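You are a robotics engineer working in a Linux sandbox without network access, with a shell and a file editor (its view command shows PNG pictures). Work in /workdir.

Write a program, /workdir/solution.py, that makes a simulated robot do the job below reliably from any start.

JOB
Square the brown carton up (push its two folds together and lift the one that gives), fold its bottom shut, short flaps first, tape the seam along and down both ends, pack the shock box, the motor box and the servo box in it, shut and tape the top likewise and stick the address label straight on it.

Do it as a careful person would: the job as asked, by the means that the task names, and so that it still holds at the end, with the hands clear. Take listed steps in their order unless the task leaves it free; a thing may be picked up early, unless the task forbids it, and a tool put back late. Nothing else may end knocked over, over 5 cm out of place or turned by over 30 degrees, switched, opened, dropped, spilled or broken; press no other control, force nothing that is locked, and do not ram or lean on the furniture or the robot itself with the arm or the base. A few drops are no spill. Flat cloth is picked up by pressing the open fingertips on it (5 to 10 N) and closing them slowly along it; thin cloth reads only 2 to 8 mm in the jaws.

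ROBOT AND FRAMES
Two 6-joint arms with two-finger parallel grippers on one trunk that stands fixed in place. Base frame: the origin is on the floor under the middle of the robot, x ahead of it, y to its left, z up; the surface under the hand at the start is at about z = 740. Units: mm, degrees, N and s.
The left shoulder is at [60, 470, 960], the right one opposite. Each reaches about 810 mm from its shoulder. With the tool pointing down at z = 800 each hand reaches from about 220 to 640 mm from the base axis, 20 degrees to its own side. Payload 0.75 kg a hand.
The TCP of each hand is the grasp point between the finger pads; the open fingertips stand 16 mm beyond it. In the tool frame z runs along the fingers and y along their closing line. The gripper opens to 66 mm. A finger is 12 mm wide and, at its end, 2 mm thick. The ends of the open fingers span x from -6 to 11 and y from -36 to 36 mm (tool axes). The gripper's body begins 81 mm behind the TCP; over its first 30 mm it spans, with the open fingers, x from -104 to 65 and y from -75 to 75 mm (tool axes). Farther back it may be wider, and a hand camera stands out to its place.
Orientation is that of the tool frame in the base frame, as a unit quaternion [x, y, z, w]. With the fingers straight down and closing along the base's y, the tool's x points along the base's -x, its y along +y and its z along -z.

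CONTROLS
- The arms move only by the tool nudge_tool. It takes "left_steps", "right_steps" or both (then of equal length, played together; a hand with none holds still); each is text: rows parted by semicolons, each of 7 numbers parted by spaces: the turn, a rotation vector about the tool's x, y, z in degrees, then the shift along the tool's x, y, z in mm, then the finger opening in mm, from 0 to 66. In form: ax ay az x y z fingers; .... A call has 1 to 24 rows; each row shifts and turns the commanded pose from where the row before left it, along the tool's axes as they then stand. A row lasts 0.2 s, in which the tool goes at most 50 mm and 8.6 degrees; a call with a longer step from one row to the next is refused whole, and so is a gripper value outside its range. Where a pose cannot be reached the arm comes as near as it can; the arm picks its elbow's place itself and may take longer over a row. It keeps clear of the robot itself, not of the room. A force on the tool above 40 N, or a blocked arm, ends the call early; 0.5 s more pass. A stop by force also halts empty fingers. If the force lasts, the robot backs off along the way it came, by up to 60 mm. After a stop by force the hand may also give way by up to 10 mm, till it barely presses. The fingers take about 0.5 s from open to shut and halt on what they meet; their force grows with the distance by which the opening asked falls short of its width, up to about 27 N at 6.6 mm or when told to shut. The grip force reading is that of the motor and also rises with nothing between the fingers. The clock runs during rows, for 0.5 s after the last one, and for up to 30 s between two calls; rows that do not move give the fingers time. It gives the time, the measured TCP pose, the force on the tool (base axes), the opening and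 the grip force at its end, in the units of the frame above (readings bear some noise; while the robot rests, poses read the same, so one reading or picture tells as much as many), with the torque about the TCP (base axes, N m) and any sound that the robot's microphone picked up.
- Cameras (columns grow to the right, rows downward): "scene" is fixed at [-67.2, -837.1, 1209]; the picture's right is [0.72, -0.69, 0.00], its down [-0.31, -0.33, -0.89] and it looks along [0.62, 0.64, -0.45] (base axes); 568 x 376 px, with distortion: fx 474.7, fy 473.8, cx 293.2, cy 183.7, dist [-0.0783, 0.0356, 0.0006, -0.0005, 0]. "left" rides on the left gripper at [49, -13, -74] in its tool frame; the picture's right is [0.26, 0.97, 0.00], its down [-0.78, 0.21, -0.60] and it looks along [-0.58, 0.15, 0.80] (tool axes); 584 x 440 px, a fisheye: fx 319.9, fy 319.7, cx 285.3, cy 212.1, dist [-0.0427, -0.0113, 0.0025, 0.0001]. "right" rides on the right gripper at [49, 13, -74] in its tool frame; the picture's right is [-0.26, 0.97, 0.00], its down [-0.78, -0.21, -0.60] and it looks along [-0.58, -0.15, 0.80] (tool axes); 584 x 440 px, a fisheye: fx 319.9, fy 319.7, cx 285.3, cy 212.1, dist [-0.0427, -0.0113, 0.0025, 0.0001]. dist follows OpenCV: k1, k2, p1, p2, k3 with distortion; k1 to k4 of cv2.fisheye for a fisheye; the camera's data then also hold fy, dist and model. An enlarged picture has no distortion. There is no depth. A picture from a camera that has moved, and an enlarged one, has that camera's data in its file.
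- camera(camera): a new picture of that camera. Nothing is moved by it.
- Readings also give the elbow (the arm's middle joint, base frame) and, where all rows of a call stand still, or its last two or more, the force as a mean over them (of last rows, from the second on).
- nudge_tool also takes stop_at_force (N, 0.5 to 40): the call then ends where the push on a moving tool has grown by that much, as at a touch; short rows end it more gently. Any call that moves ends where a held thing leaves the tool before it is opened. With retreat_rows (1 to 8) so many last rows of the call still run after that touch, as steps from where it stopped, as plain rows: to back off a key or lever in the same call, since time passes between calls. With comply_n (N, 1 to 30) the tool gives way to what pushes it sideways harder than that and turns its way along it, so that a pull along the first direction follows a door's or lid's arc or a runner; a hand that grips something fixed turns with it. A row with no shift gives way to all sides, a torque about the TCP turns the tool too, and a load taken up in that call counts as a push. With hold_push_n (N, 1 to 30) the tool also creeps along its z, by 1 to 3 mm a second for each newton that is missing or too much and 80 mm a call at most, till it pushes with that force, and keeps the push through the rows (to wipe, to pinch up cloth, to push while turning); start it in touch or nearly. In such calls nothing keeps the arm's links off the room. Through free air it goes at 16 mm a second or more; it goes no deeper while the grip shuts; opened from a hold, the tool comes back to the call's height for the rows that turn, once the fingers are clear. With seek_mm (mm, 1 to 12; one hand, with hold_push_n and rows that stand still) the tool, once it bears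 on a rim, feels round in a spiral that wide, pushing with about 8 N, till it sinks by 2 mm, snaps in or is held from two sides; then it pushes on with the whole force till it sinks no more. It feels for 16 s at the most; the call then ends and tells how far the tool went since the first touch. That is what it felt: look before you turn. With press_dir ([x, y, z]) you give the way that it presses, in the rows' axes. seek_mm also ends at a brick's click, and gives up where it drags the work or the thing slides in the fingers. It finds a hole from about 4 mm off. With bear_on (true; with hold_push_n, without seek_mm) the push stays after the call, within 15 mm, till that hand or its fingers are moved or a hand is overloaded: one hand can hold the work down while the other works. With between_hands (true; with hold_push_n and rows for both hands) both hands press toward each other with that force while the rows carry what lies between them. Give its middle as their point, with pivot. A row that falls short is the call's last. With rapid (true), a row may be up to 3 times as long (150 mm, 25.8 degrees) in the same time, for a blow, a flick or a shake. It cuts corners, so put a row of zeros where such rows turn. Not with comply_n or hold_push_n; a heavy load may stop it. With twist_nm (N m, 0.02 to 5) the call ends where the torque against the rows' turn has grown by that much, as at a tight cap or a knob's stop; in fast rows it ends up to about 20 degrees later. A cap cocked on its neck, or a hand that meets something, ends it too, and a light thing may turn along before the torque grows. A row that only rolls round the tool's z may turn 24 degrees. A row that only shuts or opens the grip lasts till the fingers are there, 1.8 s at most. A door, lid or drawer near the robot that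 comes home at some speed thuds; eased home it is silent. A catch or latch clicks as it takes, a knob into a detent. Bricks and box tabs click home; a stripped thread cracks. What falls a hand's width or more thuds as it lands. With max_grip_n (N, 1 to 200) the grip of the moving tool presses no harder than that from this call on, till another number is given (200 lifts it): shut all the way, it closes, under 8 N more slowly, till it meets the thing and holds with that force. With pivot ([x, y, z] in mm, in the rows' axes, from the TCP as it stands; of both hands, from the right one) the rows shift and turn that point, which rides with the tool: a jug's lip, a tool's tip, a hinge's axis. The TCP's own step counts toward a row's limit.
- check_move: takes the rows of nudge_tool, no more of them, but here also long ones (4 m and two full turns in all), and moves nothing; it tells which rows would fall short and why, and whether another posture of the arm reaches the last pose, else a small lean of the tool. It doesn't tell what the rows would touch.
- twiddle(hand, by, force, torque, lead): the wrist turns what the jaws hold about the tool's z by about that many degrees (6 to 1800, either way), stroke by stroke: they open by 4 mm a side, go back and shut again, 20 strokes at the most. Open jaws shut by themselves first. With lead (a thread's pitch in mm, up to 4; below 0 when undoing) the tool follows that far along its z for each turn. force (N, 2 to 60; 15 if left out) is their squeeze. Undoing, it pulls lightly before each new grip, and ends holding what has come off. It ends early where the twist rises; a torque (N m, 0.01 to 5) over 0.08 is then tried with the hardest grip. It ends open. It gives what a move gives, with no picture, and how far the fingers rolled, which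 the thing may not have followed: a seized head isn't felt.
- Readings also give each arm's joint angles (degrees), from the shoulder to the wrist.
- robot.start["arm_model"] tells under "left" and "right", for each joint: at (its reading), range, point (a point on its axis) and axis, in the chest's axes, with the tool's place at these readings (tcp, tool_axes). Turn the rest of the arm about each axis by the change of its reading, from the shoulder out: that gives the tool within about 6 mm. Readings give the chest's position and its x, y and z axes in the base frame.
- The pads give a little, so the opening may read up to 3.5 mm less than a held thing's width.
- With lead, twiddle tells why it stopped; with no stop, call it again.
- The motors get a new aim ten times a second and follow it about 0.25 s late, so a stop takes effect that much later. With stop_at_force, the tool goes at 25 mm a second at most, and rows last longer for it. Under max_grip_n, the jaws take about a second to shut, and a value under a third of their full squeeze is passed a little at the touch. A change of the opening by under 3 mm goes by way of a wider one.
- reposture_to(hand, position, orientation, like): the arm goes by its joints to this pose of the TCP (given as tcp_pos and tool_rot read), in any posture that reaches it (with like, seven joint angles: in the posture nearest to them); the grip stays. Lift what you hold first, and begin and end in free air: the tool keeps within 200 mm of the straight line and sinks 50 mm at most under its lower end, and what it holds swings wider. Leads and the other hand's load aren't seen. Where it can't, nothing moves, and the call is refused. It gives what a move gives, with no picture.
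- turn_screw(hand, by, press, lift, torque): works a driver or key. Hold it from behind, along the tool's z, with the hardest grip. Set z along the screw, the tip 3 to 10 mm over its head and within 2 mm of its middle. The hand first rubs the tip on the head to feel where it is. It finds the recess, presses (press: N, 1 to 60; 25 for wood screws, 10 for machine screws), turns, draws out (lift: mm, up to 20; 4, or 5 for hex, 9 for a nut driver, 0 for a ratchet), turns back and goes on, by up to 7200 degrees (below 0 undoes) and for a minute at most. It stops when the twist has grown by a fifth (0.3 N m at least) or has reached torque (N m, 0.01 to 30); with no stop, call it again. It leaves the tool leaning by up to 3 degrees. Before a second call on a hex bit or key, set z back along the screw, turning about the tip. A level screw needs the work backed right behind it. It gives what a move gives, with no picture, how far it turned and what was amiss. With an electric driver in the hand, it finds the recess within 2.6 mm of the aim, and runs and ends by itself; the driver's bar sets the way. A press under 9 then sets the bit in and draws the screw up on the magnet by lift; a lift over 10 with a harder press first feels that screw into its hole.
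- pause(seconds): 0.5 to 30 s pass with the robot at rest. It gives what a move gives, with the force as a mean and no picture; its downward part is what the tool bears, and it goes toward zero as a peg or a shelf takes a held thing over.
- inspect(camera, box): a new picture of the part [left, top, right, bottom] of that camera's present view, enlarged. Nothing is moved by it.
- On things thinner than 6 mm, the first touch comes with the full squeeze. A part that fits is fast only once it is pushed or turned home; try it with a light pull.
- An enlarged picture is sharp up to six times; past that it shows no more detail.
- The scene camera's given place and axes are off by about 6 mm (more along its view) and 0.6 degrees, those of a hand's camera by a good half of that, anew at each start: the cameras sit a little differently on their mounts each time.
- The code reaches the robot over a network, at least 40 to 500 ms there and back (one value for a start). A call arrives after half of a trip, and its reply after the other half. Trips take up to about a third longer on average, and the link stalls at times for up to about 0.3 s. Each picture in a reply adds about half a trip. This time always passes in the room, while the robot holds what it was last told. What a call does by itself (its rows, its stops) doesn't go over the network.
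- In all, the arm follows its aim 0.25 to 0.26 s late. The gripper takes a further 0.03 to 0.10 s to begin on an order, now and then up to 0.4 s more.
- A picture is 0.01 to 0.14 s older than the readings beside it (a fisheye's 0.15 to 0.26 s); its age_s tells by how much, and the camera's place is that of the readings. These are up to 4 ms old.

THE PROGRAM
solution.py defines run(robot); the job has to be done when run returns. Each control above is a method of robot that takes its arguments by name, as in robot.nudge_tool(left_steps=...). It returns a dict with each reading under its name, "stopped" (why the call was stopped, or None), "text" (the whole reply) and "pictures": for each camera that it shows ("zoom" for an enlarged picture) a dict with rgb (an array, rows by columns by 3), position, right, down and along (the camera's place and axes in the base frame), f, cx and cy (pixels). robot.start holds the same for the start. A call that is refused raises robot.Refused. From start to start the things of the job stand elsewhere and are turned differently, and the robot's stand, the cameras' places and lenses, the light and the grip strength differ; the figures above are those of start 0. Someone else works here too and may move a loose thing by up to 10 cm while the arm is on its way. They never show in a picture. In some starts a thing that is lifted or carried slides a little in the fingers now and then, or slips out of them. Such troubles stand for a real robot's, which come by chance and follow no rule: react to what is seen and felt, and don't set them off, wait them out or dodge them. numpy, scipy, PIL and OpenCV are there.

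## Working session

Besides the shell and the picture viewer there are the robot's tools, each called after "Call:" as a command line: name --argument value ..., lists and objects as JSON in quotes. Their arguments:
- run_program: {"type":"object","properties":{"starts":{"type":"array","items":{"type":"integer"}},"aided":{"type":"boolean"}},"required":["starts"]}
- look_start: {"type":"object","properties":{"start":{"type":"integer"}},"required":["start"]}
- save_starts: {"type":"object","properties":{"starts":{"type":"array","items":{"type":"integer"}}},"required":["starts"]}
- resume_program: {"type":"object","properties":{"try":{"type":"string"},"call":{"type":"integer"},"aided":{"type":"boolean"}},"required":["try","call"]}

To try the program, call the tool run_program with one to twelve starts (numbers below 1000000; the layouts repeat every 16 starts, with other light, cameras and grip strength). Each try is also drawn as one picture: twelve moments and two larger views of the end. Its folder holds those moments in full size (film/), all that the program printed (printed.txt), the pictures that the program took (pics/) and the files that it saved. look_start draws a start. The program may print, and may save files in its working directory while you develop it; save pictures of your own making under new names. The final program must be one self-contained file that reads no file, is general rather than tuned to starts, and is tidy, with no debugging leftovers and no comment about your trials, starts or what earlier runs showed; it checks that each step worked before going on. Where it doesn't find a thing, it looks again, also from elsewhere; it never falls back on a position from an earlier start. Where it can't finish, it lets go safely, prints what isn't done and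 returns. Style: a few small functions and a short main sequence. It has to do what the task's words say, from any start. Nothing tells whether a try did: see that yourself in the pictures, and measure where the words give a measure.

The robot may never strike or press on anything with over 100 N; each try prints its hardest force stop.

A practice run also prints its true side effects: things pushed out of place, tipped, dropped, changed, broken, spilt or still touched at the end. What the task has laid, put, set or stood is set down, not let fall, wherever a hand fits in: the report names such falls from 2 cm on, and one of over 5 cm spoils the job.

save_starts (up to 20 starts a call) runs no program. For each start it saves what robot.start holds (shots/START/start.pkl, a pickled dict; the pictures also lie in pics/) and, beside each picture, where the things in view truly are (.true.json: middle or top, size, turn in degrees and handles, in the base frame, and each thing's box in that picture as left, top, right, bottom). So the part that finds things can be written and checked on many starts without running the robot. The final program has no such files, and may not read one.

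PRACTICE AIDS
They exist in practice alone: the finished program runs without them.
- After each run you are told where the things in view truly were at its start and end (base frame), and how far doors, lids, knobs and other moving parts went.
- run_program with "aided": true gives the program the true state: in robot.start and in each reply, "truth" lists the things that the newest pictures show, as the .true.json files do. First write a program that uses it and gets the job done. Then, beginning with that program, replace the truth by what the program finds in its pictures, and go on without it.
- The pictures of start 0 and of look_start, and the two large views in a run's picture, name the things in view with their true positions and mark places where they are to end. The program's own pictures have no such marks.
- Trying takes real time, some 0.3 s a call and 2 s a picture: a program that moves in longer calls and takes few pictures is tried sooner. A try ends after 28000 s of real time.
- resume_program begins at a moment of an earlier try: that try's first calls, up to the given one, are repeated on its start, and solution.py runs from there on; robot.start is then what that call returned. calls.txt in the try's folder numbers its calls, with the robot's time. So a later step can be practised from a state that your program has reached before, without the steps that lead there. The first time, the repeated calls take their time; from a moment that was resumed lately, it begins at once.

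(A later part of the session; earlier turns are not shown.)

```bash
cd /workdir && head -c 29000 src/job.py
```

```text
# ---------------------------------------------------------------- the bench

UPSIDE_DOWN, UPRIGHT = 171, 101    # the height of the standing carton's upper creases
NEAR, FAR = 1, -1    # its long sides, and their places among its flaps
GRIPPER = np.vstack([block((-35, 17), range(-75, 76, 25), (-112, -88)), block((62,), (-24, 24), (-106, -82)),
                     block((-107,), (-22, 22), (-148, -108)), block((-30, 30), (-30, 30), (-240, -170, -65))])
# The room that things take, as the opposite corners of blocks.
BULK = {"tape gun": [((-65, -12, -50), (65, 12, 45)), ((72, -24, -50), (174, 78, 57)), ((160, -45, -50), (250, 15, 54))],
        "address label": [((-57, -40, -50), (0, 40, 76)), ((-34, -60, -50), (86, 60, 76))],
        "open carton": [((-160, -75, -150), (160, 75, 55)), ((-108, -143, -150), (108, 90, 60))],
        **{name: [((-a / 2, -b / 2, -50), (a / 2, b / 2, c + 6))] for name, (_, a, b, c) in BOXES.items()}}
# For the first look round, by the left and the right hand: a place on the table, how to point, and from how far.
SURVEY = [(((400, 130), (-45, 0, 0), 430), ((500, -500), (0, 0, 0), 400)),
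          (((540, 80), (-15, 40, -90), 380), ((440, -270), (20, 0, 0), 430)),
          (((400, 130), (-20, 20, 0), 330), ((520, -250), (0, 40, -90), 330)),
          (((540, 90), (-10, 35, 90), 350), ((440, -270), (50, 20, -170), 430)),
          (((440, -200), (-60, 25, 0), 430), ((520, -80), (50, 25, 0), 430)),
          (((440, -200), (-64, 50, 90), 430), ((440, -270), (90, 20, 0), 430)),
          (((420, -150), (-76, 55, 180), 430), ((440, -270), (95, 45, 90), 430))]


def sight(arm, target, R, distance, lean=1.0):
    """The pose from which the hand's camera has target between the fingertips or, with less lean, ahead of them."""
    camera = np.array([46, 13 * arm.signs[0], -90])
    return Pose(target + R @ (distance * unit(camera * (lean, lean, 1)) - camera), R, 66)


class Bench(Rig):
    """Keeps track of where things are. The carton's frame has x along the seam, to the left, and y toward the robot."""

    def __init__(self, robot):
        super().__init__(robot)
        self.places, self.views = {}, []
        self.gun_home = self.work = self.carton = self.skew = self.flaps = None

    def clearance(self, points, but=None):
        least = 1000
        for name in BULK.keys() & self.places.keys() - {but}:
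            inside = self.places[name].inverse().at(points)
            least = min(least, *(np.maximum(low - inside, inside - high).max(1).min() for low, high in BULK[name]))
        return least

    def merit(self, arm, path):
        return min(arm.ease(path), self.clearance(np.vstack([pose.at(GRIPPER) for pose in path])), 14)

    def choose(self, arm, paths):
        """The first of paths that is well clear of the joints' ends and of the things around, or else the best."""
        rated = []
        for path in paths:
            rated.append((path, self.merit(arm, path)))
            if rated[-1][1] == 14:
                break
        return best(rated)[0]

    def see(self, *arms):
        self.wait(0.5)
        self.views = [View(self.robot.camera(camera=arm.name)["pictures"][arm.name], arm) for arm in arms]
        return self.views

    def look_round(self):
        views = []
        for pair in SURVEY:
            self.travel({arm: [sight(arm, (*place, TABLE), pointing(*way), distance)]
                         for arm, (place, way, distance) in zip(self.arms, pair)})
            views += self.see(*self.arms)
        return views

    def survey(self):
        """Calibrate the arms, find the things, and pick a place for the carton where each hand reaches one end."""
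        views = self.look_round()
        require(calibrate(self.arms, views, find_flat(views[1::2])[0]) < 1.5, "the hands' views do not agree")
        for name, finder in FINDERS.items():
            numbers, quality = finder(views)
            require(quality > 0.15, f"the {name} is not in sight")
            self.places[name] = placed(*numbers)
        self.gun_home = self.places["tape gun"]
        label, boxes = self.places["address label"].p, min(self.places[name].p[1] for name in BOXES)
        self.work = placed(np.clip(label[0] - 145, 345, 375), np.clip(min(label[1] - 190, boxes - 280), -278, -195), 116)

    def find(self, name, arm, roll=0):
        """Look at a thing afresh, from above, and from elsewhere if need be."""
        last = self.places[name]
        target = last.at((60, 10, 30) if name == "tape gun" else (0, 0, 30))
        aim = heading(target - arm.shoulder)
        for swing, more in ((0, 0), (25, 90), (-25, 90)):
            distance = more + (300 if name in BOXES else 380)
            self.travel({arm: self.choose(arm, ([sight(arm, target, pointing(aim + swing + skew, tilt, roll), distance, 0.7)]
                                                for tilt in range(roll // 9, 70, 10) for skew in (0, 20, -20)))})
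            numbers, quality = FINDERS[name](self.see(arm), None if swing else last.p)
            if quality > 0.6:
                self.places[name] = placed(*numbers)
                return self.places[name]
        raise Failed(f"the {name} is not in sight")

    def end(self, arm, carton=None):
        """The middle of the upper crease at the arm's end of the carton, with x pointing inward."""
        return (carton or self.carton) @ Pose(R=turn(Z, 180 * (arm is self.left))) @ Pose(-104 * X)

    def locate(self, *arms):
        """Look at the standing carton from its ends, and measure its place, its skew and its flaps."""
        arms, height = arms or self.arms, self.carton.p[2] - TABLE
        guess = np.array([*self.carton.p[:2], self.carton.yaw, 0, *self.flaps])
        spread = (30, 30, 15, 4 if len(arms) > 1 else 1, 15, 15, 15, 15)
        for distance, shifts in ((420, (0,)), (520, (0, 70, -70))):
            self.travel({arm: self.choose(arm, ([sight(arm, self.carton.p, self.end(arm).R @ pointing(skew, tilt, 180), distance, 0.8)]
                                                for tilt in (66, 74, 58) for skew in (0, -15, 15, -30, -45))) for arm in arms})
            views = self.see(*arms)
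            numbers, quality = best(fit(views, lambda n: standing_carton(n, height), guess + np.r_[x, y, np.zeros(6)], spread, 60)
                                    for x in shifts for y in shifts)
            if quality > 0.5:
                self.carton, self.skew, self.flaps = placed(*numbers[:3], TABLE + height), numbers[3], numbers[4:]
                return
        raise Failed("the carton does not stand as it should")

    def park(self, arm):
        side = arm.signs[0]
        self.travel({arm: [Pose((340, -60 - 440 * side, 1020), pointing(10 * side - 15, 20), 66)]})

    def let_go(self, arm):
        """Lower what the hand holds till it rests, open the fingers and draw back."""
        while arm.goal.gap == 0 and arm.pose.gap > 1.5 and arm.pose.p[2] - 8 < arm.goal.p[2] > TABLE + 12:
            self.move({arm: arm.goal + Z * -8})
        self.grip(arm, min(max(arm.pose.gap, 0) + 12, 66))
        out = arm.goal + (Z * 20 - arm.goal.R[:, 2] * 45)
        self.move({arm: self.choose(arm, ([out, out + Z * rise] for rise in (120, 70, 20)))}, 15)

    def attempt(self, step, *arms, times=3):
        """Do a step; when it fails, get the hands clear and begin it again."""
        for left in reversed(range(times)):
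            try:
                return step()
            except Failed as why:
                print("Trouble:", why)
                for arm in arms or self.arms:
                    self.let_go(arm)
                if not left:
                    raise


# ---------------------------------------------------------------- squaring the carton up

def pressing(bench, arm, sheet, spots):
    """A pose in which the open fingertips press on one of these spots of the flat carton."""
    return bench.choose(arm, ([Pose(spot, pointing(heading(spot - arm.shoulder) + skew, tilt), 66)]
                              for spot in sheet.at(spots) for tilt in (0, 20, 32, 41) for skew in (0, 20, -20)))[0]


def slide_into_reach(bench):
    """Drag the flat carton to where the right hand gets at its near edge and the left hand at its left fold."""
    arm = bench.right
    rim = block(range(-126, 127, 42), (-181, 181), (0,))
    goal = max((placed(460, y, -3) for y in range(-180, -340, -10)), key=lambda place: min(bench.clearance(place.at(rim)), 30))
    for _ in range(4):
        sheet = bench.find("flat carton", arm)
        if abs(sheet.p - goal.p).max() < 18 and abs(sheet.yaw - goal.yaw) < 7:
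            return sheet
        hand = sheet.inverse() @ pressing(bench, arm, sheet, [(0, -10, 10)])
        bench.travel({arm: [sheet @ hand + Z * 70, goal @ hand]})
        bench.move({arm: sheet @ hand}, 12)
        bench.move({arm: [sheet @ hand] * 3 + [goal @ hand] * 2}, 8, 3, {arm: -7 * Z})
        bench.move({arm: [arm.goal, arm.goal + Z * 70]}, 20)
    raise Failed("the flat carton does not slide")


def pinch_upper_flap(bench, height):
    """Hook the upper of the near flaps up with a fingertip, then pinch it by its crease. Returns the left fold."""
    left, right = bench.arms
    sheet = slide_into_reach(bench)
    hold = pressing(bench, left, sheet, [(-20, 70, 9), (-70, 80, 9), (-70, 110, 9), (-90, 130, 9), (-100, 155, 9)])

    def at_edge(x, z):
        return sheet @ Pose((x, -68, z), pointing(0, 52, -90)) @ Pose(35 * Y * np.sign(pointing(0, 52, -90)[2, 1]), gap=66)

    def on_flap(out, angle, tilt, gap):
        return sheet @ Pose((-51 - out * cos(angle), -68, 10.5 + out * sin(angle)), pointing(0, tilt, -90), gap)

    bench.travel({left: [hold + Z * 90, hold], right: [at_edge(-142, 100), at_edge(-142, 0), on_flap(70, 58, 36, 0)]})
    bench.move({left: hold, right: at_edge(-142, 12)}, 14)
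    bench.move({left: [hold] * 5, right: at_edge(-142, -5)}, 3, push={left: -18 * Z})
    table = (right.pose.p - right.goal.p)[2] - 5
    bench.move({right: [at_edge(-142, table + height), at_edge(-120, table + height)]}, 4)
    bench.grip(right, 0)
    bench.check_hold(right, 1, 7, "flap")
    sheet += sheet.R @ (5 * X)
    bench.move({right: [on_flap(70, 30, 48, 0), on_flap(70, 45, 42, 0), on_flap(70, 58, 36, 0)]}, 6)
    bench.grip(right, 24)
    bench.move({right: [on_flap(55, 55, 40, 24), on_flap(35, 42, 48, 24), on_flap(15, 45, 50, 20)]}, 6)
    bench.grip(right, 0)
    bench.check_hold(right, 1, 4.5, "flap")
    bench.move({left: [hold, hold + Z * 70, hold + (-80, 200, 200)]}, 25)
    return sheet @ Pose(182 * Y)


def square_up(bench, height):
    """Stand the flat carton on one fold and push the other toward it till the tube opens, then stand it on end."""
    arm = bench.right
    bench.park(bench.left)
    fold = pinch_upper_flap(bench, height)

    def holding(foot, raised, opened, slant):
        across, normal = turn(X, opened - raised) @ -Y, turn(X, opened - raised) @ Z
        ahead = X * cos(slant) - normal * sin(slant)
        return fold @ Pose(foot + turn(X, -raised) @ Y * -152 + across * 98 - X * 51 - ahead * 15, axes(ahead, across))

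    foot = np.array([0, -150, 3])
    bench.move({arm: [holding(foot * k / 8 + Z * min(24, 14 * k), 2 + 13.5 * k, 2, max(10, 40 - 6 * k)) for k in range(1, 9)]}, 25, 6)
    bench.move({arm: [holding(foot, 110 + 0.35 * a, a, max(10, a - 124)) for a in (2, 20, 45, 75, 105, 130, 144)]}, 10, 4)
    bench.wait(7)
    bench.move({arm: [holding(foot, 152, 120, 15), holding(foot, 142, 90, 15), holding(foot + Z * 60, 130, 90, 15)]}, 20)
    bench.check_hold(arm, 1, 4.5, "carton")
    hand = Pose((7, -76, 65), axes(-Z * cos(10) + Y * sin(10), -X))
    way = [Pose(bench.work.p + (15 + a, 0, 125 * cos(a) + 75 * sin(a) + 40 + a * 0.3), turn(Z, 105 - a / 6) @ turn(X, -a)) @ hand
           for a in (90, 70, 50, 30, 15, 0)]
    bench.move({arm: way}, 20)
    bench.move({arm: way[-1] + Z * -38}, 5)
    bench.check_hold(arm, 1, 4.5, "carton")
    bench.grip(arm, 34)
    bench.move({arm: way[-1] + Z * 50}, 20)
    bench.carton, bench.flaps = placed(*bench.work.p[:2] + (15, 0), 105, TABLE + UPSIDE_DOWN), np.array([0, 0, 0, -15.0])
    bench.locate()


# ---------------------------------------------------------------- flaps

def fork(side, angle, depth, gap, tilt, lag=0, out=52):
    """From an end of the carton: the fingers on both faces of a long flap that is folded in by angle."""
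    flap = Pose((0, 75 * side, 3.5), turn(X, angle * side)) @ Pose((depth, 0, out), turn(X, lag * side))
    return flap @ Pose(Y * side * gap / 2 * (lag > 0), pointing(0, tilt, 180), gap)


def on_short(angle, out):
    """From an end of the carton: a point on the outer face of the short flap."""
    return turn(Y, angle) @ (-4, 0, out)


def fold_short_flaps(bench):
    """Fold both short flaps in, and crease each well past shut so that it stays down."""
    left, right = bench.arms
    bench.locate()
    carton, ends = bench.carton, {arm: bench.end(arm) for arm in bench.arms}

    def poke(arm, angle, out, tilt):
        return Pose(ends[arm].at(on_short(angle, out)) - carton.R @ Y * 12, carton.R @ turn(X, -10) @ pointing(0, tilt, 90), 0)

    def arc(flap):
        start = min(flap, 30) - 26
        return [(start + 20, 150), (start, 100), (start, 62), (start / 2, 60), (0, 60), (30, 58), (60, 55), (92, 52)]

    def backing(out, z):
        return ends[left] @ Pose((-3 - out, 12, z), pointing(-12, 48, 180), 0)

    paths = {left: bench.choose(left, ([ends[left] @ Pose(on_short(*spot), pointing(skew, tilt, 180), 0) for spot in arc(bench.flaps[0])]
                                       for tilt in (50, 58, 66) for skew in (-12, -22))),
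             right: [poke(right, *spot, 52 - max(0, spot[0] - 80)) for spot in arc(bench.flaps[2])]}
    bench.travel(paths)
    bench.move({arm: path[1:3] for arm, path in paths.items()}, 20)
    bench.move({arm: path[3:5] for arm, path in paths.items()}, 10)
    bench.move({arm: path[5:] for arm, path in paths.items()}, 8, push={left: -7 * Z, right: -5 * Z})
    bench.move({right: [poke(right, 110, 50, 30), poke(right, 130, 48, 15), poke(right, 152, 45, 0)]}, 8, push={right: carton.R @ (-5, 0, -5)})
    bench.wait(8)
    bench.move({right: [poke(right, 110, 50, 10), poke(right, 70, 60, 10)]}, 15)
    bench.move({left: [left.goal + Z * 50] + [Pose(backing(*spot).p, left.goal.R) for spot in ((30, 40), (20, -35), (0, -35))]}, 15)
    bench.move({right: [right.goal + Z * 45, poke(left, 30, 70, 40)]})
    bench.move({right: [poke(left, *spot) for spot in ((60, 56, 38), (92, 52, 34), (110, 50, 30), (130, 48, 30), (146, 45, 25))]},
               8, push={right: carton.R @ (5, 0, -5)})
    bench.wait(8)
    bench.move({right: [poke(left, 110, 50, 30), poke(left, 70, 60, 35), poke(left, 45, 140, 35)],
                left: Pose(backing(60, 10).p, left.goal.R)}, 15)
    bench.flaps[::2] = 90
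    bench.locate()
    require(min(bench.flaps[::2]) > 60, "a short flap has sprung back")


def fold_long_flap(bench, side, yaw):
    """Pinch a long flap, bring the carton to its place by it, and roll it shut. Returns the way to let go."""
    arm, start = bench.right, bench.flaps[side]
    placed_anew = placed(*bench.work.p[:2], yaw, bench.carton.p[2])
    here, there = bench.end(arm), bench.end(arm, placed_anew)
    wide = 66 if start < 20 else 40
    path = bench.choose(arm, (
        [here @ fork(side, start, -30, wide, tilt) + Z * 70, here @ fork(side, start, -25, wide, tilt)]
        + [here @ fork(side, start, 30, wide * part, tilt) for part in (1, 0.75, 0.5, 0.3, 0.15, 0, 0)]
        + [here @ fork(side, start * part, 30, 0, tilt) for part in (0.7, 0.35, 0)]
        + [there @ fork(side, angle, 30, 0, tilt) for angle in (0, 20, 40, 60, 76, 60)]
        + [there @ fork(side, 57, depth, 18, tilt) for depth in (30, -30)] for tilt in (70, 62, 78)))
    bench.travel({arm: path})
    bench.move({arm: path[1:9]}, 18)
    bench.check_hold(arm, 1, 6, "flap")
    bench.move({arm: path[9:13]}, 8, 4)
    bench.move({arm: path[13:17]}, 8, 5, {arm: -4 * Z})
    bench.wait(6)
    bench.check_hold(arm, 1, 8, "flap")
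    bench.carton, bench.flaps[side] = placed_anew, 74
    return path[17:]


def hold_long_flaps_shut(bench):
    """Fold the long flaps, and hold them down with the left hand's fingers astride the seam."""
    left, right = bench.arms
    bench.move({right: fold_long_flap(bench, NEAR, 100)}, 12, 5)
    bench.flaps[NEAR] = 42
    bench.locate()
    release = fold_long_flap(bench, FAR, bench.work.yaw)
    bench.locate(left)
    spots = (-40, -16, 100), (35, -16, 75), (48, -16, 48), (50, 0, 27), (50, 0, 11)
    path = bench.choose(left, ([bench.end(left) @ Pose(spot, pointing(0, tilt), 62) for spot in spots] for tilt in (48, 54, 60, 65)))
    bench.travel({left: path})
    bench.move({left: path[1]})
    bench.move({left: path[2:4]}, 6, push={left: -4 * Z})
    bench.move({right: release}, 10, 5)
    bench.move({left: path[4]}, 6, push={left: -16 * Z})
    bench.flaps[:] = 90
    bench.locate(right)
    require(min(bench.flaps) > 60, "a long flap has sprung back")


def spread_flaps(bench):
    """Bend the upper flaps outward, each hand pulling against the other, to make room for packing."""
    left, right = bench.arms

    def hook(angle, out, gap, tilt, roll):
        return Pose(turn(Y, angle) @ Z * out, pointing(0, tilt, roll)) @ Pose(-np.sign(roll) * gap / 2 * Y, gap=gap)

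    arc = (10, 150, 66), (22, 65, 66), (0, 58, 66), (-25, 55, 50), (-50, 54, 30), (-80, 53, 30), (-40, 54, 30), (-20, 110, 30)
    paths = {arm: bench.choose(arm, ([bench.end(arm) @ hook(*spot, tilt, roll) for spot in arc]
                                     for tilt in (45, 38, 55) for roll in (90, -90))) for arm in bench.arms}
    bench.travel(paths)
    bench.move({arm: path[1:6] for arm, path in paths.items()}, 9)
    bench.wait(7)
    bench.move({arm: path[6:] for arm, path in paths.items()}, 12)
    bench.flaps[::2] = -44
    bench.locate()
    placed_anew = bench.work + Z * UPRIGHT
    bends = {left: [(-12, 0, 0), (-25, 0, 0), (-15, 34, 0)],
             right: [(-25, 0, 0), (-50, 0, 0), (-60, 20, 12), (-80, 34, 40), (-106, 34, 71), (-55, 34, 15)]}

    def way(arm, tilt):
        here, there = bench.end(arm), bench.end(arm, placed_anew)
        path = [here @ fork(-1, 0, 20, 50, tilt, out=115)] + [here @ fork(-1, 0, 30, gap, tilt) for gap in (50, 35, 20, 10, 0, 0)]
        path += [there @ fork(-1, angle, 30, gap, tilt, lag) for angle, gap, lag in [(0, 0, 0)] + bends[arm]]
        return path + [there @ fork(-1, 0.85 * bends[arm][-1][0], 20, 34, tilt, bends[arm][-1][2], 115)]

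    paths = {arm: bench.choose(arm, (way(arm, tilt) for tilt in (48, 42, 58, 66))) for arm in bench.arms}
    bench.travel(paths)
    bench.move({arm: path[1:7] for arm, path in paths.items()}, 12)
    for arm in bench.arms:
        bench.check_hold(arm, 1, 6, "flap")
    bench.move({arm: path[7] for arm, path in paths.items()}, 8, 3)
    bench.move({arm: path[8:10] for arm, path in paths.items()}, 8, 5, {left: -6 * Z})
    bench.move({right: paths[right][10:13]}, 6, push={right: -4 * Z})
    bench.wait(7)
    for arm in (right, left):
        bench.move({arm: paths[arm][-2:]}, 12)
    bench.carton, bench.flaps[1::2] = placed_anew, (-9, -63)
    bench.locate()
    require(bench.flaps[FAR] < -40, "the far flap has sprung back")


# ---------------------------------------------------------------- taping

def gun_grip(droop, along=0, aside=0):
    """The hand on the gun's handle, in the gun's frame. The gun may droop between the pads, and slide."""
    return Pose((42 + along, 0, aside - 15.7), turn(Y, -droop)) @ Pose((3, 0, -1.3), pointing(0, 0, 180), 0)


def rolling(bench, grip, *spots):
    """Hand poses that put the roller so far along the seam and so high above it, with the gun leaning so much."""
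    return [bench.carton @ Pose((along, 0, up + 5), turn(Y, lean) @ axes(Y, -Z)) @ Pose(-ROLLER) @ grip for along, up, lean in spots]


def raising_gun(bench, place, droop):
    """The hand's way as it raises the gun's handle, from flat on the table to droop, and then lifts the gun."""
    head, grip = place.at((240, 0, 0)), place @ Pose(29 * Z) @ gun_grip(0)
    spots = [head + turn(place.R @ Y, angle) @ (grip.p - head) for angle in np.linspace(0, droop, 5)]
    spots.append(grip.p + Z * 250)
    return bench.choose(bench.right, ([Pose(grip.p + turn(Z, skew) @ (spot - grip.p), turn(Z, skew) @ grip.R) for spot in spots]
                                      for skew in (0, 7, -7)))


def take_gun(bench):
    """Pick the gun up, hang it before the carton's right end and measure how it sits in the hand."""
    left, right = bench.arms
    path = raising_gun(bench, bench.find("tape gun", right, 180), 36)
    bench.travel({right: [path[0].opened(55) + Z * 150] + path})
    bench.move({right: path[0]}, 15)
    bench.grip(right, 0, max_grip_n=12)
    bench.check_hold(right, 12, 26, "tape gun")
    bench.move({right: path[:5]}, 10)
    bench.grip(right, 0, max_grip_n=200)
    bench.move({right: path[5]}, 14, push={right: 4 * Z})
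    numbers = (40, 0, 0)
    for arm, parts in ((right, GUN_SIDE), (left, GUN_FRONT)):
        path = rolling(bench, gun_grip(*numbers), (-155, 50, -12), (-140, -60, -12), (0, 12, -15), (136, 12, 50), (117, -72, 55))
        bench.travel({right: path}, 25, 6, {right: 4 * Z})
        numbers, quality = fit(bench.see(arm), lambda n: tape_gun(right.pose @ gun_grip(*n).inverse(), parts), numbers, (15, 8, 5), 100)
        require(quality > 0.1, "the tape gun hangs askew")
    bench.check_hold(right, 12, 26, "tape gun")
    return gun_grip(*numbers)


def run_tape(bench, grip):
    """Roll the tape up the right end, along the seam and down the left end, and tip the blade in to cut it."""
    left, right = bench.arms
    right.point = grip.inverse().at(ROLLER)

    def roll(speed, push, *spots):
        bench.move({right: rolling(bench, grip, *spots)}, speed, 4, {right: bench.carton.R @ push})

    def until(sound, push, spots):
        for spot in spots:
            roll(5, push, spot)
            if bench.heard(sound):
                break
        return spot[0]

    roll(15, (0, 0, 4), (-150, 45, -12), (-145, -60, -12))
    wall = until("rip", (0, 0, 4), [(along, -60, -12) for along in range(-132, -100, 4)]) + 3
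    roll(5, (1, 0, 6), (wall, -58, -12), (wall, -5, -12), (wall, 20, -14))
    roll(4, (0, 0, 5), (wall + 14, 20, -16))
    roll(4, (0, 0, -2), (wall + 17, 12, -16), (-75, 12, -16))
    roll(6, (1, 0, -2), (5, 12, -15))
    aside = bench.choose(left, ([bench.end(left) @ Pose((26, 58, up), pointing(skew, tilt)) @ Pose(33 * Y, gap=66) for up in (31, 9)]
                                for skew in (-22, -12) for tilt in (50, 58, 65)))
    bench.move({left: [left.goal + Z * 22, aside[0]]}, 10)
    bench.move({left: aside[1]}, 8, push={left: -12 * Z})
    roll(6, (0, 0, -2), (60, 12, 5), (95, 12, 25))
    roll(4, (0, 0, 4), (112, 15, 38), (136, 12, 50), (136, -28, 55))
    wall = until("rip", (0, 0, 4), [(along, -28, 55) for along in range(132, 100, -4)]) - 3
    roll(4, (-1, 0, 3), (wall, -30, 55), (wall, -72, 55))
    until("snap", (-1, 0, 3), [(wall, -72, lean) for lean in range(45, 9, -7)])
    roll(6, (0, 0, 4), (wall + 40, -67, 30))
    roll(20, (0, 0, 4), (160, 45, 25), (0, 60, 0), (-180, 80, -10))


def put_gun_back(bench):
    arm = bench.right
    arm.point = np.zeros(3)
    path = raising_gun(bench, bench.gun_home, 45)[::-1]
    bench.travel({arm: path}, 25, 6, {arm: 4 * Z})
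    bench.move({arm: path[1:]}, 10)
    bench.grip(arm, 55)
    bench.move({arm: arm.goal + Z * 200})
    bench.places["tape gun"] = bench.gun_home


def seal(bench):
    hold_long_flaps_shut(bench)
    run_tape(bench, bench.attempt(lambda: take_gun(bench), bench.right))
    put_gun_back(bench)
    bench.move({bench.left: [bench.left.goal, bench.left.goal + (-5, 12, 30), bench.left.goal + (-30, 70, 100)]}, 15)
    bench.locate()
    require(min(bench.flaps) > 70, "the tape does not hold the flaps")


# ---------------------------------------------------------------- turning over, packing, labelling

def quarter_turn(bench, start, low, high):
    """Squeeze the carton between the hands and roll it away from the robot, about an axis low and then high over the table."""
    lifts = [(0, 0), (0, 14)] + [(angle, 16) for angle in range(15, 91, 15)] + [(90, 0)]
    middles = [start.toward(bench.work, a / 90) @ Pose(Z * (low * cos(a) + high * sin(a) + up), turn(X, a)) for a, up in lifts]
    paths = {arm: bench.choose(arm, ([bench.end(arm, middle @ Pose(R=turn(X, -lead))) @ Pose(-7 * X, pointing(0, tilt, roll), 20)
                                      for middle in middles] for tilt in tilts))
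             for arm, lead, roll, tilts in ((bench.left, 56, 0, (35, 45, 55, 28, 62)), (bench.right, 48, 180, (47, 40, 54)))}

    def inward(arm, k):
        return unit(middles[k].p - paths[arm][k].p)

    def apart(k, out, up):
        return {arm: path[k] + (Z * up - inward(arm, k) * out) for arm, path in paths.items()}

    bench.travel({arm: [pose] + paths[arm] for arm, pose in apart(0, 50, 90).items()})
    bench.move(apart(0, 18, 0), 15)
    bench.move(apart(0, 0, 0), 5)
    bench.move({arm: [path[0]] * 4 + path[1:] for arm, path in paths.items()}, 8, 4, {arm: 9 * inward(arm, 4) for arm in paths})
    bench.move({arm: [path[-1]] * 3 for arm, path in paths.items()})
    bench.move(apart(-1, 40, 10), 15)
    bench.move(apart(4, 50, 90))


def turn_over(bench):
    quarter_turn(bench, bench.carton + Z * -UPSIDE_DOWN, 112, 77)
    quarter_turn(bench, bench.work, 77, 67)
    bench.carton, bench.flaps = bench.work + Z * UPRIGHT, np.zeros(4)
    bench.locate()


def at_box(bench, arm, name, place, tilts=(4, 10, 16)):
    """The way down to a box, with the fingers across it."""
    place = place @ Pose(R=turn(Z, 180 * (place.R[:, 0] @ (place.p - arm.shoulder) < 0)))
    return bench.choose(arm, ([place @ Pose((8 * (arm is bench.right), 0, 15), pointing(0, tilt)) @ Pose(-up * Z, gap=BOXES[name][2] + 18)
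                               for up in (90, 0)] for tilt in tilts))


def take_box(bench, arm, name, path):
    width = BOXES[name][2]
    bench.travel({arm: path})
    bench.move({arm: path[1]}, 14)
    bench.grip(arm, 0)
    bench.check_hold(arm, width - 6, width + 3, name)
    bench.move({arm: arm.goal @ Pose(-60 * Z)}, 15)
    bench.check_hold(arm, width - 6, width + 3, name)


def bring_box_nearer(bench, name):
    """The left hand sets a box down on a free spot that the right hand reaches."""
    left, right = bench.arms
    _, length, width, _ = BOXES[name]
    bench.park(right)
    place = bench.find(name, left)
    room = block(np.linspace(-length / 2, length / 2, 5), (-width / 2 - 20, 0, width / 2 + 20), (0,))

    def merit(spot):
        return min(bench.clearance(spot.at(room), name), bench.merit(right, at_box(bench, right, name, spot)))

    spots = [placed(x, y, yaw) for y in range(-50, 90, 20) for x in range(330, 480, 20) for yaw in (-60, -90, -30)]
    spots = [spot for spot in spots if bench.clearance(spot.at(room), name) > 0 and np.hypot(*(spot.p - right.shoulder)[:2]) < 635]
    require(spots, f"there is no room to hand the {name} over")
    spot = max(spots, key=merit)
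    path = bench.choose(left, (at_box(bench, left, name, place, [tilt]) + at_box(bench, left, name, spot, [tilt]) for tilt in (12, 20, 28)))
    take_box(bench, left, name, path)
    bench.move({left: [path[3] @ Pose(-up * Z) for up in (60, 0)]}, 16)
    bench.grip(left, width + 18)
    bench.places[name] = spot
    bench.move({left: path[2]})


def pack(bench, name, along, lean):
    """Put a box in the carton, so far along it, with the hand leaning away from the nearer end."""
    arm, width = bench.right, BOXES[name][2]
    bench.places["open carton"] = bench.carton
    if bench.merit(arm, at_box(bench, arm, name, bench.places[name])) < 5:
        bring_box_nearer(bench, name)
    bench.locate()
    bench.park(bench.left)
    take_box(bench, arm, name, at_box(bench, arm, name, bench.find(name, arm)))
    spots = (0, 215, 0), (0.8 * along, 130, lean), (along, 70, lean), (along, 17 + width / 2 * sin(abs(lean)), lean)
    way = [bench.carton @ Pose((x, -8, z - UPRIGHT), turn(Y, slant) @ pointing(-90, 4)) for x, z, slant in spots]
    bench.move({arm: [arm.goal @ Pose(-80 * Z), (arm.goal @ Pose(-145 * Z)).toward(way[0], 0.2), way[0]]}, 25)
    bench.move({arm: way}, 12, 4)
    bench.check_hold(arm, width - 6, width + 3, name)
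    bench.grip(arm, width + 9)
    bench.move({arm: way[::-1]}, 20)
    del bench.places[name], bench.places["open carton"]


def stick_label(bench):
    """The left hand peels the label off by its overhang and lays it along the carton; the right presses it down."""
    left, right = bench.arms
    bench.park(right)
    feeder, top = bench.find("address label", left), bench.end(left) @ Pose((100, 18, 7))
    peel = (-100, 100, 40), (-85, 0, 40), (-47, 0, 40), (-47, 0, 20), (-47, 0, 0), (-47, 0, 0), (-44, 30, 0), (-35, 70, 0), (-35, 150, 
```

```bash
cd /workdir && tail -c +28500 src/job.py; echo ------; cat src/dbg.py; echo ------; cat src/e1.py; echo ------; cat tools/dry.py; echo -----; cat tools/mk.py; echo -----; cat tools/ed.py; echo ----; cat tools/data.py; echo ---; cat tools/last.sh; cat tools/mont.py
```

```text
ove({arm: way[::-1]}, 20)
    del bench.places[name], bench.places["open carton"]


def stick_label(bench):
    """The left hand peels the label off by its overhang and lays it along the carton; the right presses it down."""
    left, right = bench.arms
    bench.park(right)
    feeder, top = bench.find("address label", left), bench.end(left) @ Pose((100, 18, 7))
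    peel = (-100, 100, 40), (-85, 0, 40), (-47, 0, 40), (-47, 0, 20), (-47, 0, 0), (-47, 0, 0), (-44, 30, 0), (-35, 70, 0), (-35, 150, 0)
    lay = (-28, 120, 0), (-28, 55, 0), (-36, 40, 3), (-43, 20, 7), (-46, 5, 10)
    path = bench.choose(left, ([feeder @ Pose((x, 0, 75 + z), pointing(skew, 77, roll), gap) for x, z, gap in peel]
                               + [top @ Pose((x, 0, z), turn(Y, dip) @ pointing(skew, 77, roll), 0) for x, z, dip in lay]
                               for skew in (0, -20, 20, -32) for roll in (90, -90)))

    def dab(x, up):
        return top @ Pose((x, 0, up), pointing(180, 35), 30)

    def press(*places):
        for x in places:
            bench.move({right: [right.goal + Z * 15, dab(x, 15)]}, 12)
            bench.move({right: dab(x, 0)}, 5, push={right: -6 * Z})

    bench.travel({left: path})
    bench.move({left: path[1]})
    bench.move({left: path[2:9]}, 8)
    bench.travel({left: path[9:]}, 20)
    bench.move({left: path[10:]}, 6)
    bench.travel({right: [dab(90, 70), dab(-48, 0)]})
    press(45, 10)
    bench.grip(left, 8)
    bench.move({left: left.goal + top.R @ (-40, 0, 3)}, 5)
    bench.move({left: left.goal + top.R @ (-60, 0, 80)})
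    press(-20, -48)
    bench.move({right: [right.goal + Z * 20, dab(40, 120)]}, 15)
    bench.locate()
------


# ---- development aids (not part of the final program)
import pickle, sys, time, traceback
np.set_printoptions(precision=1, suppress=True, linewidth=200)
def freeze(o):
    if isinstance(o, Pose): return ("P", o.p.tolist(), np.asarray(o.R).tolist(), None if o.gap is None else float(o.gap))
    if isinstance(o, np.ndarray): return ("A", o.tolist())
    if isinstance(o, dict): return {k: freeze(v) for k, v in o.items()}
    if isinstance(o, (np.floating, np.integer)): return float(o)
    return o
def thaw(o):
    if isinstance(o, tuple) and o and o[0] == "P": return Pose(o[1], np.array(o[2]), o[3])
    if isinstance(o, tuple) and o and o[0] == "A": return np.array(o[1])
    if isinstance(o, dict): return {k: thaw(v) for k, v in o.items()}
    return o
def state(g):
    return freeze({"g": {k: v for k, v in vars(g).items() if k not in ("robot", "arms", "left", "right", "reply", "views")}, **{a.name: vars(a) for a in g.arms}})
def where(skip=2):
    fr = sys._getframe(skip); out = []
    while fr and fr.f_code.co_name != "main":
        if fr.f_code.co_name not in ("move", "grip", "attempt", "<lambda>", "<genexpr>", "wait", "see", "best", "f", "fit"): out.append(f"{fr.f_code.co_name}:{fr.f_lineno}")
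        fr = fr.f_back
    return out
class Spy:
    zoomed = ()
    def __init__(s, robot): s.r = robot; s.start = robot.start; s.Refused = robot.Refused; s.n = 0; s.log = []; s.rig = None
    def __getattr__(s, k):
        def f(**kw):
            if k == "reposture_to" and "STATE" in globals() and not s.rig: return
            s.n += 1; g = s.rig; w = where()
            if "DRY" in globals(): s.r.where, s.r.rig = w, g
            r = getattr(s.r, k)(**kw)
            keep = {a: b for a, b in r.items() if a not in ("pictures", "text", "arm_model") and (a != "truth" or r.get("pictures"))}
            keep["extra"] = [l for l in r["text"].split("\n") if "stopped" in l or "reach" in l or "heard" in l]
            s.log.append((s.n, k, {a: "steps" in a or b for a, b in kw.items()}, keep, g and state(g), w))
            if g and k == "nudge_tool" and "DRY" not in globals() and (r["stopped"] or not w[0].startswith("travel") and any(x.split(":")[0] in s.zoomed for x in w[:1])): zoom(g)
            return r
        return f
def zoom(g, P=None, half=190):
    if P is None: P = g.carton.p if g.carton else np.array([450, -260, 800])
    c = SCENE[0] = SCENE[0] or g.robot.start.get("pictures", {}).get("scene") or g.robot.camera(camera="scene")["pictures"]["scene"]
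    q = np.array([c["right"], c["down"], c["along"]]) @ (P - np.array(c["position"]))
    u, v, k = c["cx"] + c["f"] * q[0] / q[2], c["cy"] + c["f"] * q[1] / q[2], c["f"] * half / q[2]; H, W = c["rgb"].shape[:2]
    g.robot.inspect(camera="scene", box=[int(b) for b in [max(0, u - 1.4 * k), max(0, v - k), min(W, u + 1.4 * k), min(H, v + k)]])
SCENE = [None]; NOTES = []; SPY = []
def noting(fn, name):
    def f(*a, **k):
        out = fn(*a, **k); NOTES.append((SPY[0].n, name, where(), out)); return out
    return f
def run(robot):
    global fit, calibrate
    if "DRY" not in globals(): fit, calibrate = noting(fit, "fit"), noting(calibrate, "cal")
    spy = Spy(robot); SPY[:] = [spy]; g = Bench(spy); spy.rig = g
    if "STATE" in globals():
        spy.n += STATE[0]; st = thaw(STATE[1]); vars(g).update(st["g"])
        for a in g.arms: vars(a).update(st[a.name])
        g.read(g.reply)
    Failed.__init__ = lambda e, *a: (NOTES.append((spy.n, "FAIL", where(), a)), Exception.__init__(e, *a))[1]
    try: main(g)
    except Failed as e: print("FAILED", e)
    except Exception: print("FAILED", traceback.format_exc())
    finally:
        if "DRY" not in globals(): zoom(g); pickle.dump((spy.log, NOTES), open("log.pkl", "wb")); print(" " * 2700)
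------
def main(g):
    g.robot.zoomed=("pinch_upper_flap","square_up","fold_short_flaps","fold_long_flap","hold_long_flaps_shut","roll","quarter_turn","spread_flaps","pack","stick_label")
    g.survey(); square_up(g,3); fold_short_flaps(g); seal(g); turn_over(g); spread_flaps(g)
    for a in (("shock box",-60,12),("motor box",-6,0),("servo box",59,-12)): g.attempt(lambda:pack(g,*a))
    fold_short_flaps(g); seal(g); stick_label(g)
------
"""dry.py starts... [v]: kinematic dry run of solution.py with the true places in place of vision."""
import sys,os,pickle,json,io,contextlib,re
sys.path[:0]=['.','src']; sys.dont_write_bytecode=True
import numpy as np, lib0
from lib0 import *
import solution as S
GUN={0:(402,-645,1),1:(405,-630,0),2:(443,-558,3),3:(488,-603,2),4:(378,-568,0),5:(483,-568,-1),6:(435,-467,-4),7:(448,-562,-3),9:(438,-445,-1),10:(437,-571,-3),11:(436,-556,6),13:(455,-580,0),15:(503,-643,1),8:(460,-525,0),12:(460,-620,0),14:(470,-600,0)}
LIM=np.array([[-175,175],[-104,70],[12,170],[-165,165],[-105,126],[-175,175]])
TRUTH=pickle.load(open('tmp/truth.pkl','rb')) if os.path.exists('tmp/truth.pkl') else {}
GOALS={L:[],R_:[]}; row=S.Arm.row
S.Arm.row=lambda a,p,f:(GOALS[a.name].append(p),row(a,p,f))[1]
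class Mock:
    class Refused(Exception): pass
    def __init__(s,n):
        s.start=pickle.load(open(f'shots/{n}/start.pkl','rb')); s.T={}
        for c in ['scene','right','left']:
            for t in json.load(open(f'shots/{n}/pics/000_{c}.true.json'))['things']: s.T[t['name']]=t
        s.T.update(TRUTH.get(n,{})); s.w={}; s.t=0; s.n=0
        s.P={h:(np.array(s.start[h+'_tcp_pos']),Rot.from_quat(s.start[h+'_tool_rot']).as_matrix()) for h in SH}
        s.q={h:np.delete(s.start[h+'_joint angles'],2) for h in SH}; s.g={L:66,R_:66}; s.A=dict(s.P)
    def reply(s):
        r=dict(s.start); r['text']=''; r['stopped']=None
        for h in SH:
            r[h+'_tcp_pos']=list(s.P[h][0]); r[h+'_tool_rot']=list(Rot.from_matrix(s.P[h][1]).as_quat()); r[h+'_joint angles']=list(np.insert(s.q[h],2,0)); r[h+'_grip_width']=s.g[h]
        return r
    def nudge_tool(s,left_steps=None,right_steps=None,**o):
        s.n+=1; w=s.w.setdefault((' '.join(x[:11]+x[x.index(':'):] if len(x)>15 else x for x in s.where[:3]),s.rig.carton and int(s.rig.carton.p[2])),{}); g=s.rig
        rows={h:[[float(x) for x in r.split()] for r in t.split(';')] for h,t in ((L,left_steps),(R_,right_steps)) if t}
        N=len(next(iter(rows.values()))); s.t+=N*.2+.8
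        for k in range(N):
            for h in rows:
                r=rows[h][k]; p,R=s.P[h]; p,R=s.P[h]=(p+R@r[3:6],R@Rot.from_rotvec(r[:3],degrees=True).as_matrix()); s.g[h]=r[6]
                if np.linalg.norm(r[:3])>8.6 or np.linalg.norm(r[3:6])>50: w[h,'LONGROW']=1
                qs=[ik(h,p,R,f) for f in (1,-1)]
                if qs[0] is None: w[h,'STRETCH']=round(reach(h,p,R)); continue
                q=min(qs,key=lambda q:abs(q-s.q[h]).max())
                if abs(q-s.q[h]).max()>35: w[h,'JUMP']=np.round(q).astype(int)
                s.q[h]=q
                if (q<LIM[:,0]+2).any() or (q>LIM[:,1]-2).any(): w[h,'LIMIT']=np.round(q).astype(int)
                G=GOALS[h].pop(0); p,R=s.A[h]=(G.at(-S.Arm.TIP),G.R)
                if k%2 and k<N-1: continue
                o_=L if h==R_ else R_; near=np.linalg.norm(s.P[L][0]-s.P[R_][0])<260
                if near: other=cKDTree(np.vstack(list(hand_points(o_,*s.A[o_],s.g[o_]).values())))
                for part,P in hand_points(h,p,R,r[6]).items():
                    ds={}
                    for n,pl in g.places.items():
                        if n=='tape gun':
                            if part!='finger' or 'gun' not in s.where[0]:
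                                if not any('take_gun' in x or 'run_tape' in x or 'put_gun' in x for x in s.where): ds['gun']=min(box_dist(P,pl.at(c)+Z*29,pl.R,z) for c,z in (((0,0,0),(120,22,34)),((123,26,0),(100,100,50)),((123,26,0),(30,30,58)),((205,-15,0),(85,60,52))))
                        elif n=='address label': ds['feeder']=box_dist(P,pl.at((26,0,37)),pl.R,(120,118,75))
                        elif n in S.BOXES and not(part=='finger' and re.search('box|pack',s.where[0])): ds[n[:5]]=box_dist(P,pl.at(Z*(6+S.BOXES[n][3]/2)),pl.R,S.BOXES[n][1:])
                    if g.carton and 'quarter' not in ''.join(s.where):
                        C=g.carton; H=C.p[2]-740; free=s.where[0].startswith('travel')
                        if free or part!='finger': ds['carton']=box_dist(P,C.p-Z*H/2,C.R,(214,155,H))+(0 if free else 6)
                        if free:
                            for k2,a in enumerate(g.flaps):
                                F=C@S.Pose(R=turn(Z,90*k2))@S.Pose(X*(76 if k2%2 else 106),turn(Y,-a)); ds['carton']=min(ds['carton'],box_dist(P,F.at(Z*38),F.R,(4,206 if k2%2 else 144,76)))
                    ds['platform']=box_dist(P,[-35,0,790],np.eye(3),[400,1300,90])
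                    if part not in('forearm','wrist'): ds['body']=box_dist(P,SH[h]-[0,0,40],np.eye(3),[150,150,230])
                    if part!='finger': ds['table']=P[:,2].min()-740
                    ds['leaflet']=(650+(P[:,2]-740)*.25-P[:,0]).min()
                    if near: ds['hand']=other.query(P)[0].min()-5
                    for nm,d in ds.items():
                        if d<8: w[h,part,nm]=min(round(d),w.get((h,part,nm),99))
        return s.reply()
    def __getattr__(s,k):
        def f(**kw): s.t+=kw.get('seconds',0)+.3; s.n+=1; return s.reply()
        return f
from scipy.spatial import cKDTree
def dry(n):
    m=Mock(n); S.DRY=True; T=m.T
    def finder(name,x,y,yaw,d=(0,0,0)):
        def f(views,near=None):
            g=m.rig
            if name=='flat carton' and name in g.places:
                fr=sys._getframe(2); return ([*fr.f_locals['goal'].p[:2],-3] if fr.f_locals.get('_') else [*g.places[name].p[:2],g.places[name].yaw]),1
            if name in g.places: return [*g.places[name].p[:2],g.places[name].yaw],1
            return [*S.placed(x,y,yaw).at(d)[:2],yaw],1
        S.FINDERS[name]=f
    t=T.get('brown carton') or {8:dict(centre=(512,-172),yaw=-85),14:dict(centre=(458,-222),yaw=-84)}[n]; finder('flat carton',*t['centre'][:2],t['yaw']+90,(0,-75,0)); finder('tape gun',*GUN[n],(-93.5,-17.6,0))
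    t=T['label feeder']; finder('address label',*t['centre'][:2],t['yaw']+90,(-26,0,0))
    for b in S.BOXES: finder(b,*T[b]['centre'][:2],T[b]['yaw'])
    S.find_flat=S.FINDERS['flat carton']; S.View=lambda *a:None; S.calibrate=lambda *a:0; S.require=lambda *a:None
    S.fit=lambda v,mo,guess,sp,sl=0:(np.array((float(os.environ.get('GAM',10)),0,0) if len(guess)==3 else guess,float),1)
    for k,v in getattr(S,'DRYFIX',{}).items(): setattr(S,k,v)
    ch=S.Bench.__dict__.get('ch') or S.Bench.choose; S.Bench.ch=ch
    def choose(g,arm,paths):
        p=ch(g,arm,paths); e=g.merit(arm,p)
        if e<4 and not re.search('merit|genexpr',sys._getframe(2).f_code.co_name) and sys._getframe(1).f_code.co_name!='at_box': m.w.setdefault((' '.join(S.where(1)[1:3]),0),{})[arm.name,'merit']=round(e)
        return p
    S.Bench.choose=choose
    with contextlib.redirect_stdout(io.StringIO()) as o: S.run(m)
    return n,m.rig.work.p[1],round(m.t),m.n,o.getvalue().strip(),{k:w for k,w in m.w.items() if w}
if __name__=='__main__':
    import multiprocessing as mp
    ns=[int(a) for a in sys.argv[1:] if a.isdigit()] or range(16); allw={}
    for n,wy,t,c,o,w in mp.Pool(2).map(dry,ns):
        print(f'{n}:W{wy:.0f},{t}s,{c}',o,end=' ')
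        for k,v in w.items():
            for kk,vv in v.items(): allw.setdefault(k,{}).setdefault(kk,[]).append((n,vv))
    print()
    for k,v in allw.items():
        if re.search(os.environ.get('ONLY','.'),k[0]):
            print(*k,'|',*[kk[0][0].upper()+'/'+'/'.join(kk[1:])+'='+(' '.join(f'{n}:{x}' for n,x in vv) if len(vv)<4 and np.ndim(vv[0][1])==0 else f'{min(x for n,x in vv) if np.ndim(vv[0][1])==0 else vv[0][1]}@'+(','.join(str(n) for n,x in vv) if len(vv)<len(ns) else 'all')).replace('  ',' ').replace('  ',' ')+';' for kk,vv in v.items()])
-----
"""mk.py exp.py [rundir:call]: builds solution.py from the parts."""
import sys,pickle
src=''.join(open(f'src/{p}.py').read() for p in('core','vision','job','dbg'))+open('src/'+sys.argv[1]).read()
if len(sys.argv)>2:
    d,call=sys.argv[2].split(':'); call=int(call); log=pickle.load(open(d+'/log.pkl','rb'))[0]
    st=[e for e in log if e[0]<=call][-1][4]; st['g']=([e for e in log if e[0]>call] or log[-1:])[0][4]['g']
    src+='\nSTATE='+repr((call,st))+'\n'
open('solution.py','w').write(src)
-----
def edit(f,*pairs):
    s=open(f).read()
    for a,b in zip(pairs[::2],pairs[1::2]):
        if isinstance(a,tuple):
            i=s.index(a[0]); j=s.index(a[1],i) if a[1] else len(s); s=s[:i]+b+s[j:]
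        else:
            assert s.count(a)==1,(s.count(a),a); s=s.replace(a,b)
    open(f,'w').write(s)
----
import sys,json,pickle,glob,os,cv2,numpy as np
exec(''.join(open(f'src/{p}.py').read() for p in ('core','vision','job') if os.path.exists(f'src/{p}.py')))
np.set_printoptions(precision=1,suppress=True,linewidth=220)
def shots(d):
    """(call, camera, picture, truth so far, last readings, arm states) for each picture of a run"""
    log=pickle.load(open(d+'/log.pkl','rb')); T={}; out=[]; rd=None
    fs=[f for f in sorted(glob.glob(d+'/pics/*.png'),key=lambda f:int(os.path.basename(f).split('_')[0])) if '/000_' not in f]
    es=[e for e in log if e[1] in('camera','inspect')]; fs=fs[-len(es):]; k=0
    for e in log:
        if 'left_tcp_pos' in e[3]: rd=e[3]
        if e[1] in('camera','inspect'):
            T={**T,**{t['name'].replace('brown carton ',''):dict(t,call=e[0]) for t in e[3].get('truth',[])}}
            c=json.load(open(fs[k][:-4]+'.json')); c['rgb']=cv2.imread(fs[k])[...,::-1]; c['file']=fs[k]; k+=1
            out.append((e[0],e[2]['camera'] if e[1]=='camera' else 'zoom',c,T,rd,e[4]))
    return out
def draw(im,v,solids,col=(0,255,0)):
    for s in solids:
        c=v.pose.inverse().at(s); n=len(c); sides=np.cross(c[:,None],c).reshape(-1,3)
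        for k in np.where(((sides@c.T).max(1)<1e-3)&sides.any(1))[0]:
            cv2.polylines(im,[np.int32(np.clip(v.pixels(np.linspace(s[k//n],s[k%n],12)),-999,999)*8)],False,col,1,cv2.LINE_AA,3)
def sheet(ims,cols=4,scale=.7,f='tmp/m.jpg'):
    ims=[cv2.resize(i,(int(584*scale),int(440*scale)),interpolation=cv2.INTER_AREA) for i in ims]; ims+=[ims[0]*0]*(-len(ims)%cols)
    cv2.imwrite(f,np.vstack([np.hstack(ims[i:i+cols]) for i in range(0,len(ims),cols)]),[1,90])
def bgr(c,label=''):
    im=np.ascontiguousarray(c['rgb'][...,::-1]); cv2.putText(im,str(label),(4,430),0,.7,(0,255,255),2); return im

ARMS={'left':Arm('left',-1),'right':Arm('right',1)}
def mkview(s):
    a=ARMS[s[1]]; a.angles=np.delete(s[4][s[1]+'_joint angles'],2); v=View(s[2],a); v.shot=s; return v
def cal(d):
    """calibrate ARMS from a survey run (cached)"""
    f='tmp/cal_'+os.path.basename(d)+'.pkl'
    S=shots(d); Ls=[mkview(s) for s in S if s[1]=='left']; Rs=[mkview(s) for s in S if s[1]=='right']
    if not os.path.exists(f):
        for a in ARMS.values(): a.offsets=np.zeros(6); a.mount=Pose()
        [v.place() for v in Ls+Rs]
        V=[Rs[i] for i in (8,1,2,7,6,5,3)]+[Ls[i] for i in (1,4,7,2,8,10,9)]
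        print('cal',calibrate(list(ARMS.values()),V,find_flat(V[:7])[0]))
        pickle.dump([(a.offsets,a.mount.p,a.mount.R) for a in ARMS.values()],open(f,'wb'))
    for a,(o,p,R) in zip(ARMS.values(),pickle.load(open(f,'rb'))): a.offsets,a.mount=o,Pose(p,R)
    [v.place() for v in Ls+Rs]; return Ls,Rs,S[-1][3]
def show(v,model,label=''):
    im=bgr(v.shot[2],label)
    for (c,s),col in zip(model.items(),((255,0,255),(255,255,0))):
        cv2.drawContours(im,cv2.findContours(v.mask(c),cv2.RETR_EXTERNAL,cv2.CHAIN_APPROX_NONE)[0],-1,col,1); draw(im,v,s)
    return im
---
#!/bin/bash
# usage: last.sh [cols] [scale] [dir]
d=${3:-$(ls -d runs/* | sort | tail -1)}; echo $d; date
grep -v "^ *$" $d/printed.txt | cut -c1-260 | head -${HEAD:-150}
fs=$(ls $d/pics/*.png | grep -v '/000_' | grep -E "${ONLY:-.}")
[ -n "$fs" ] && python3 tools/mont.py tmp/m.jpg ${1:-4} ${2:-0.7} $fs
import sys,cv2,numpy as np
out=sys.argv[1]; cols=int(sys.argv[2]); sc=float(sys.argv[3]); fs=sys.argv[4:]
ims=[cv2.imread(f) for f in fs]
h=int(max(i.shape[0] for i in ims)*sc); w=int(max(i.shape[1] for i in ims)*sc)
rows=(len(ims)+cols-1)//cols
M=np.zeros((rows*h,cols*w,3),np.uint8)
for k,(i,f) in enumerate(zip(ims,fs)):
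    s=min(h/i.shape[0],w/i.shape[1])
    i=cv2.resize(i,(int(i.shape[1]*s),int(i.shape[0]*s)),interpolation=cv2.INTER_AREA if s<1 else cv2.INTER_CUBIC)
    cv2.putText(i,f[-34:],(3,12),0,0.4,(0,255,255),1)
    r,c=divmod(k,cols); M[r*h:r*h+i.shape[0],c*w:c*w+i.shape[1]]=i
cv2.imwrite(out,M)
```

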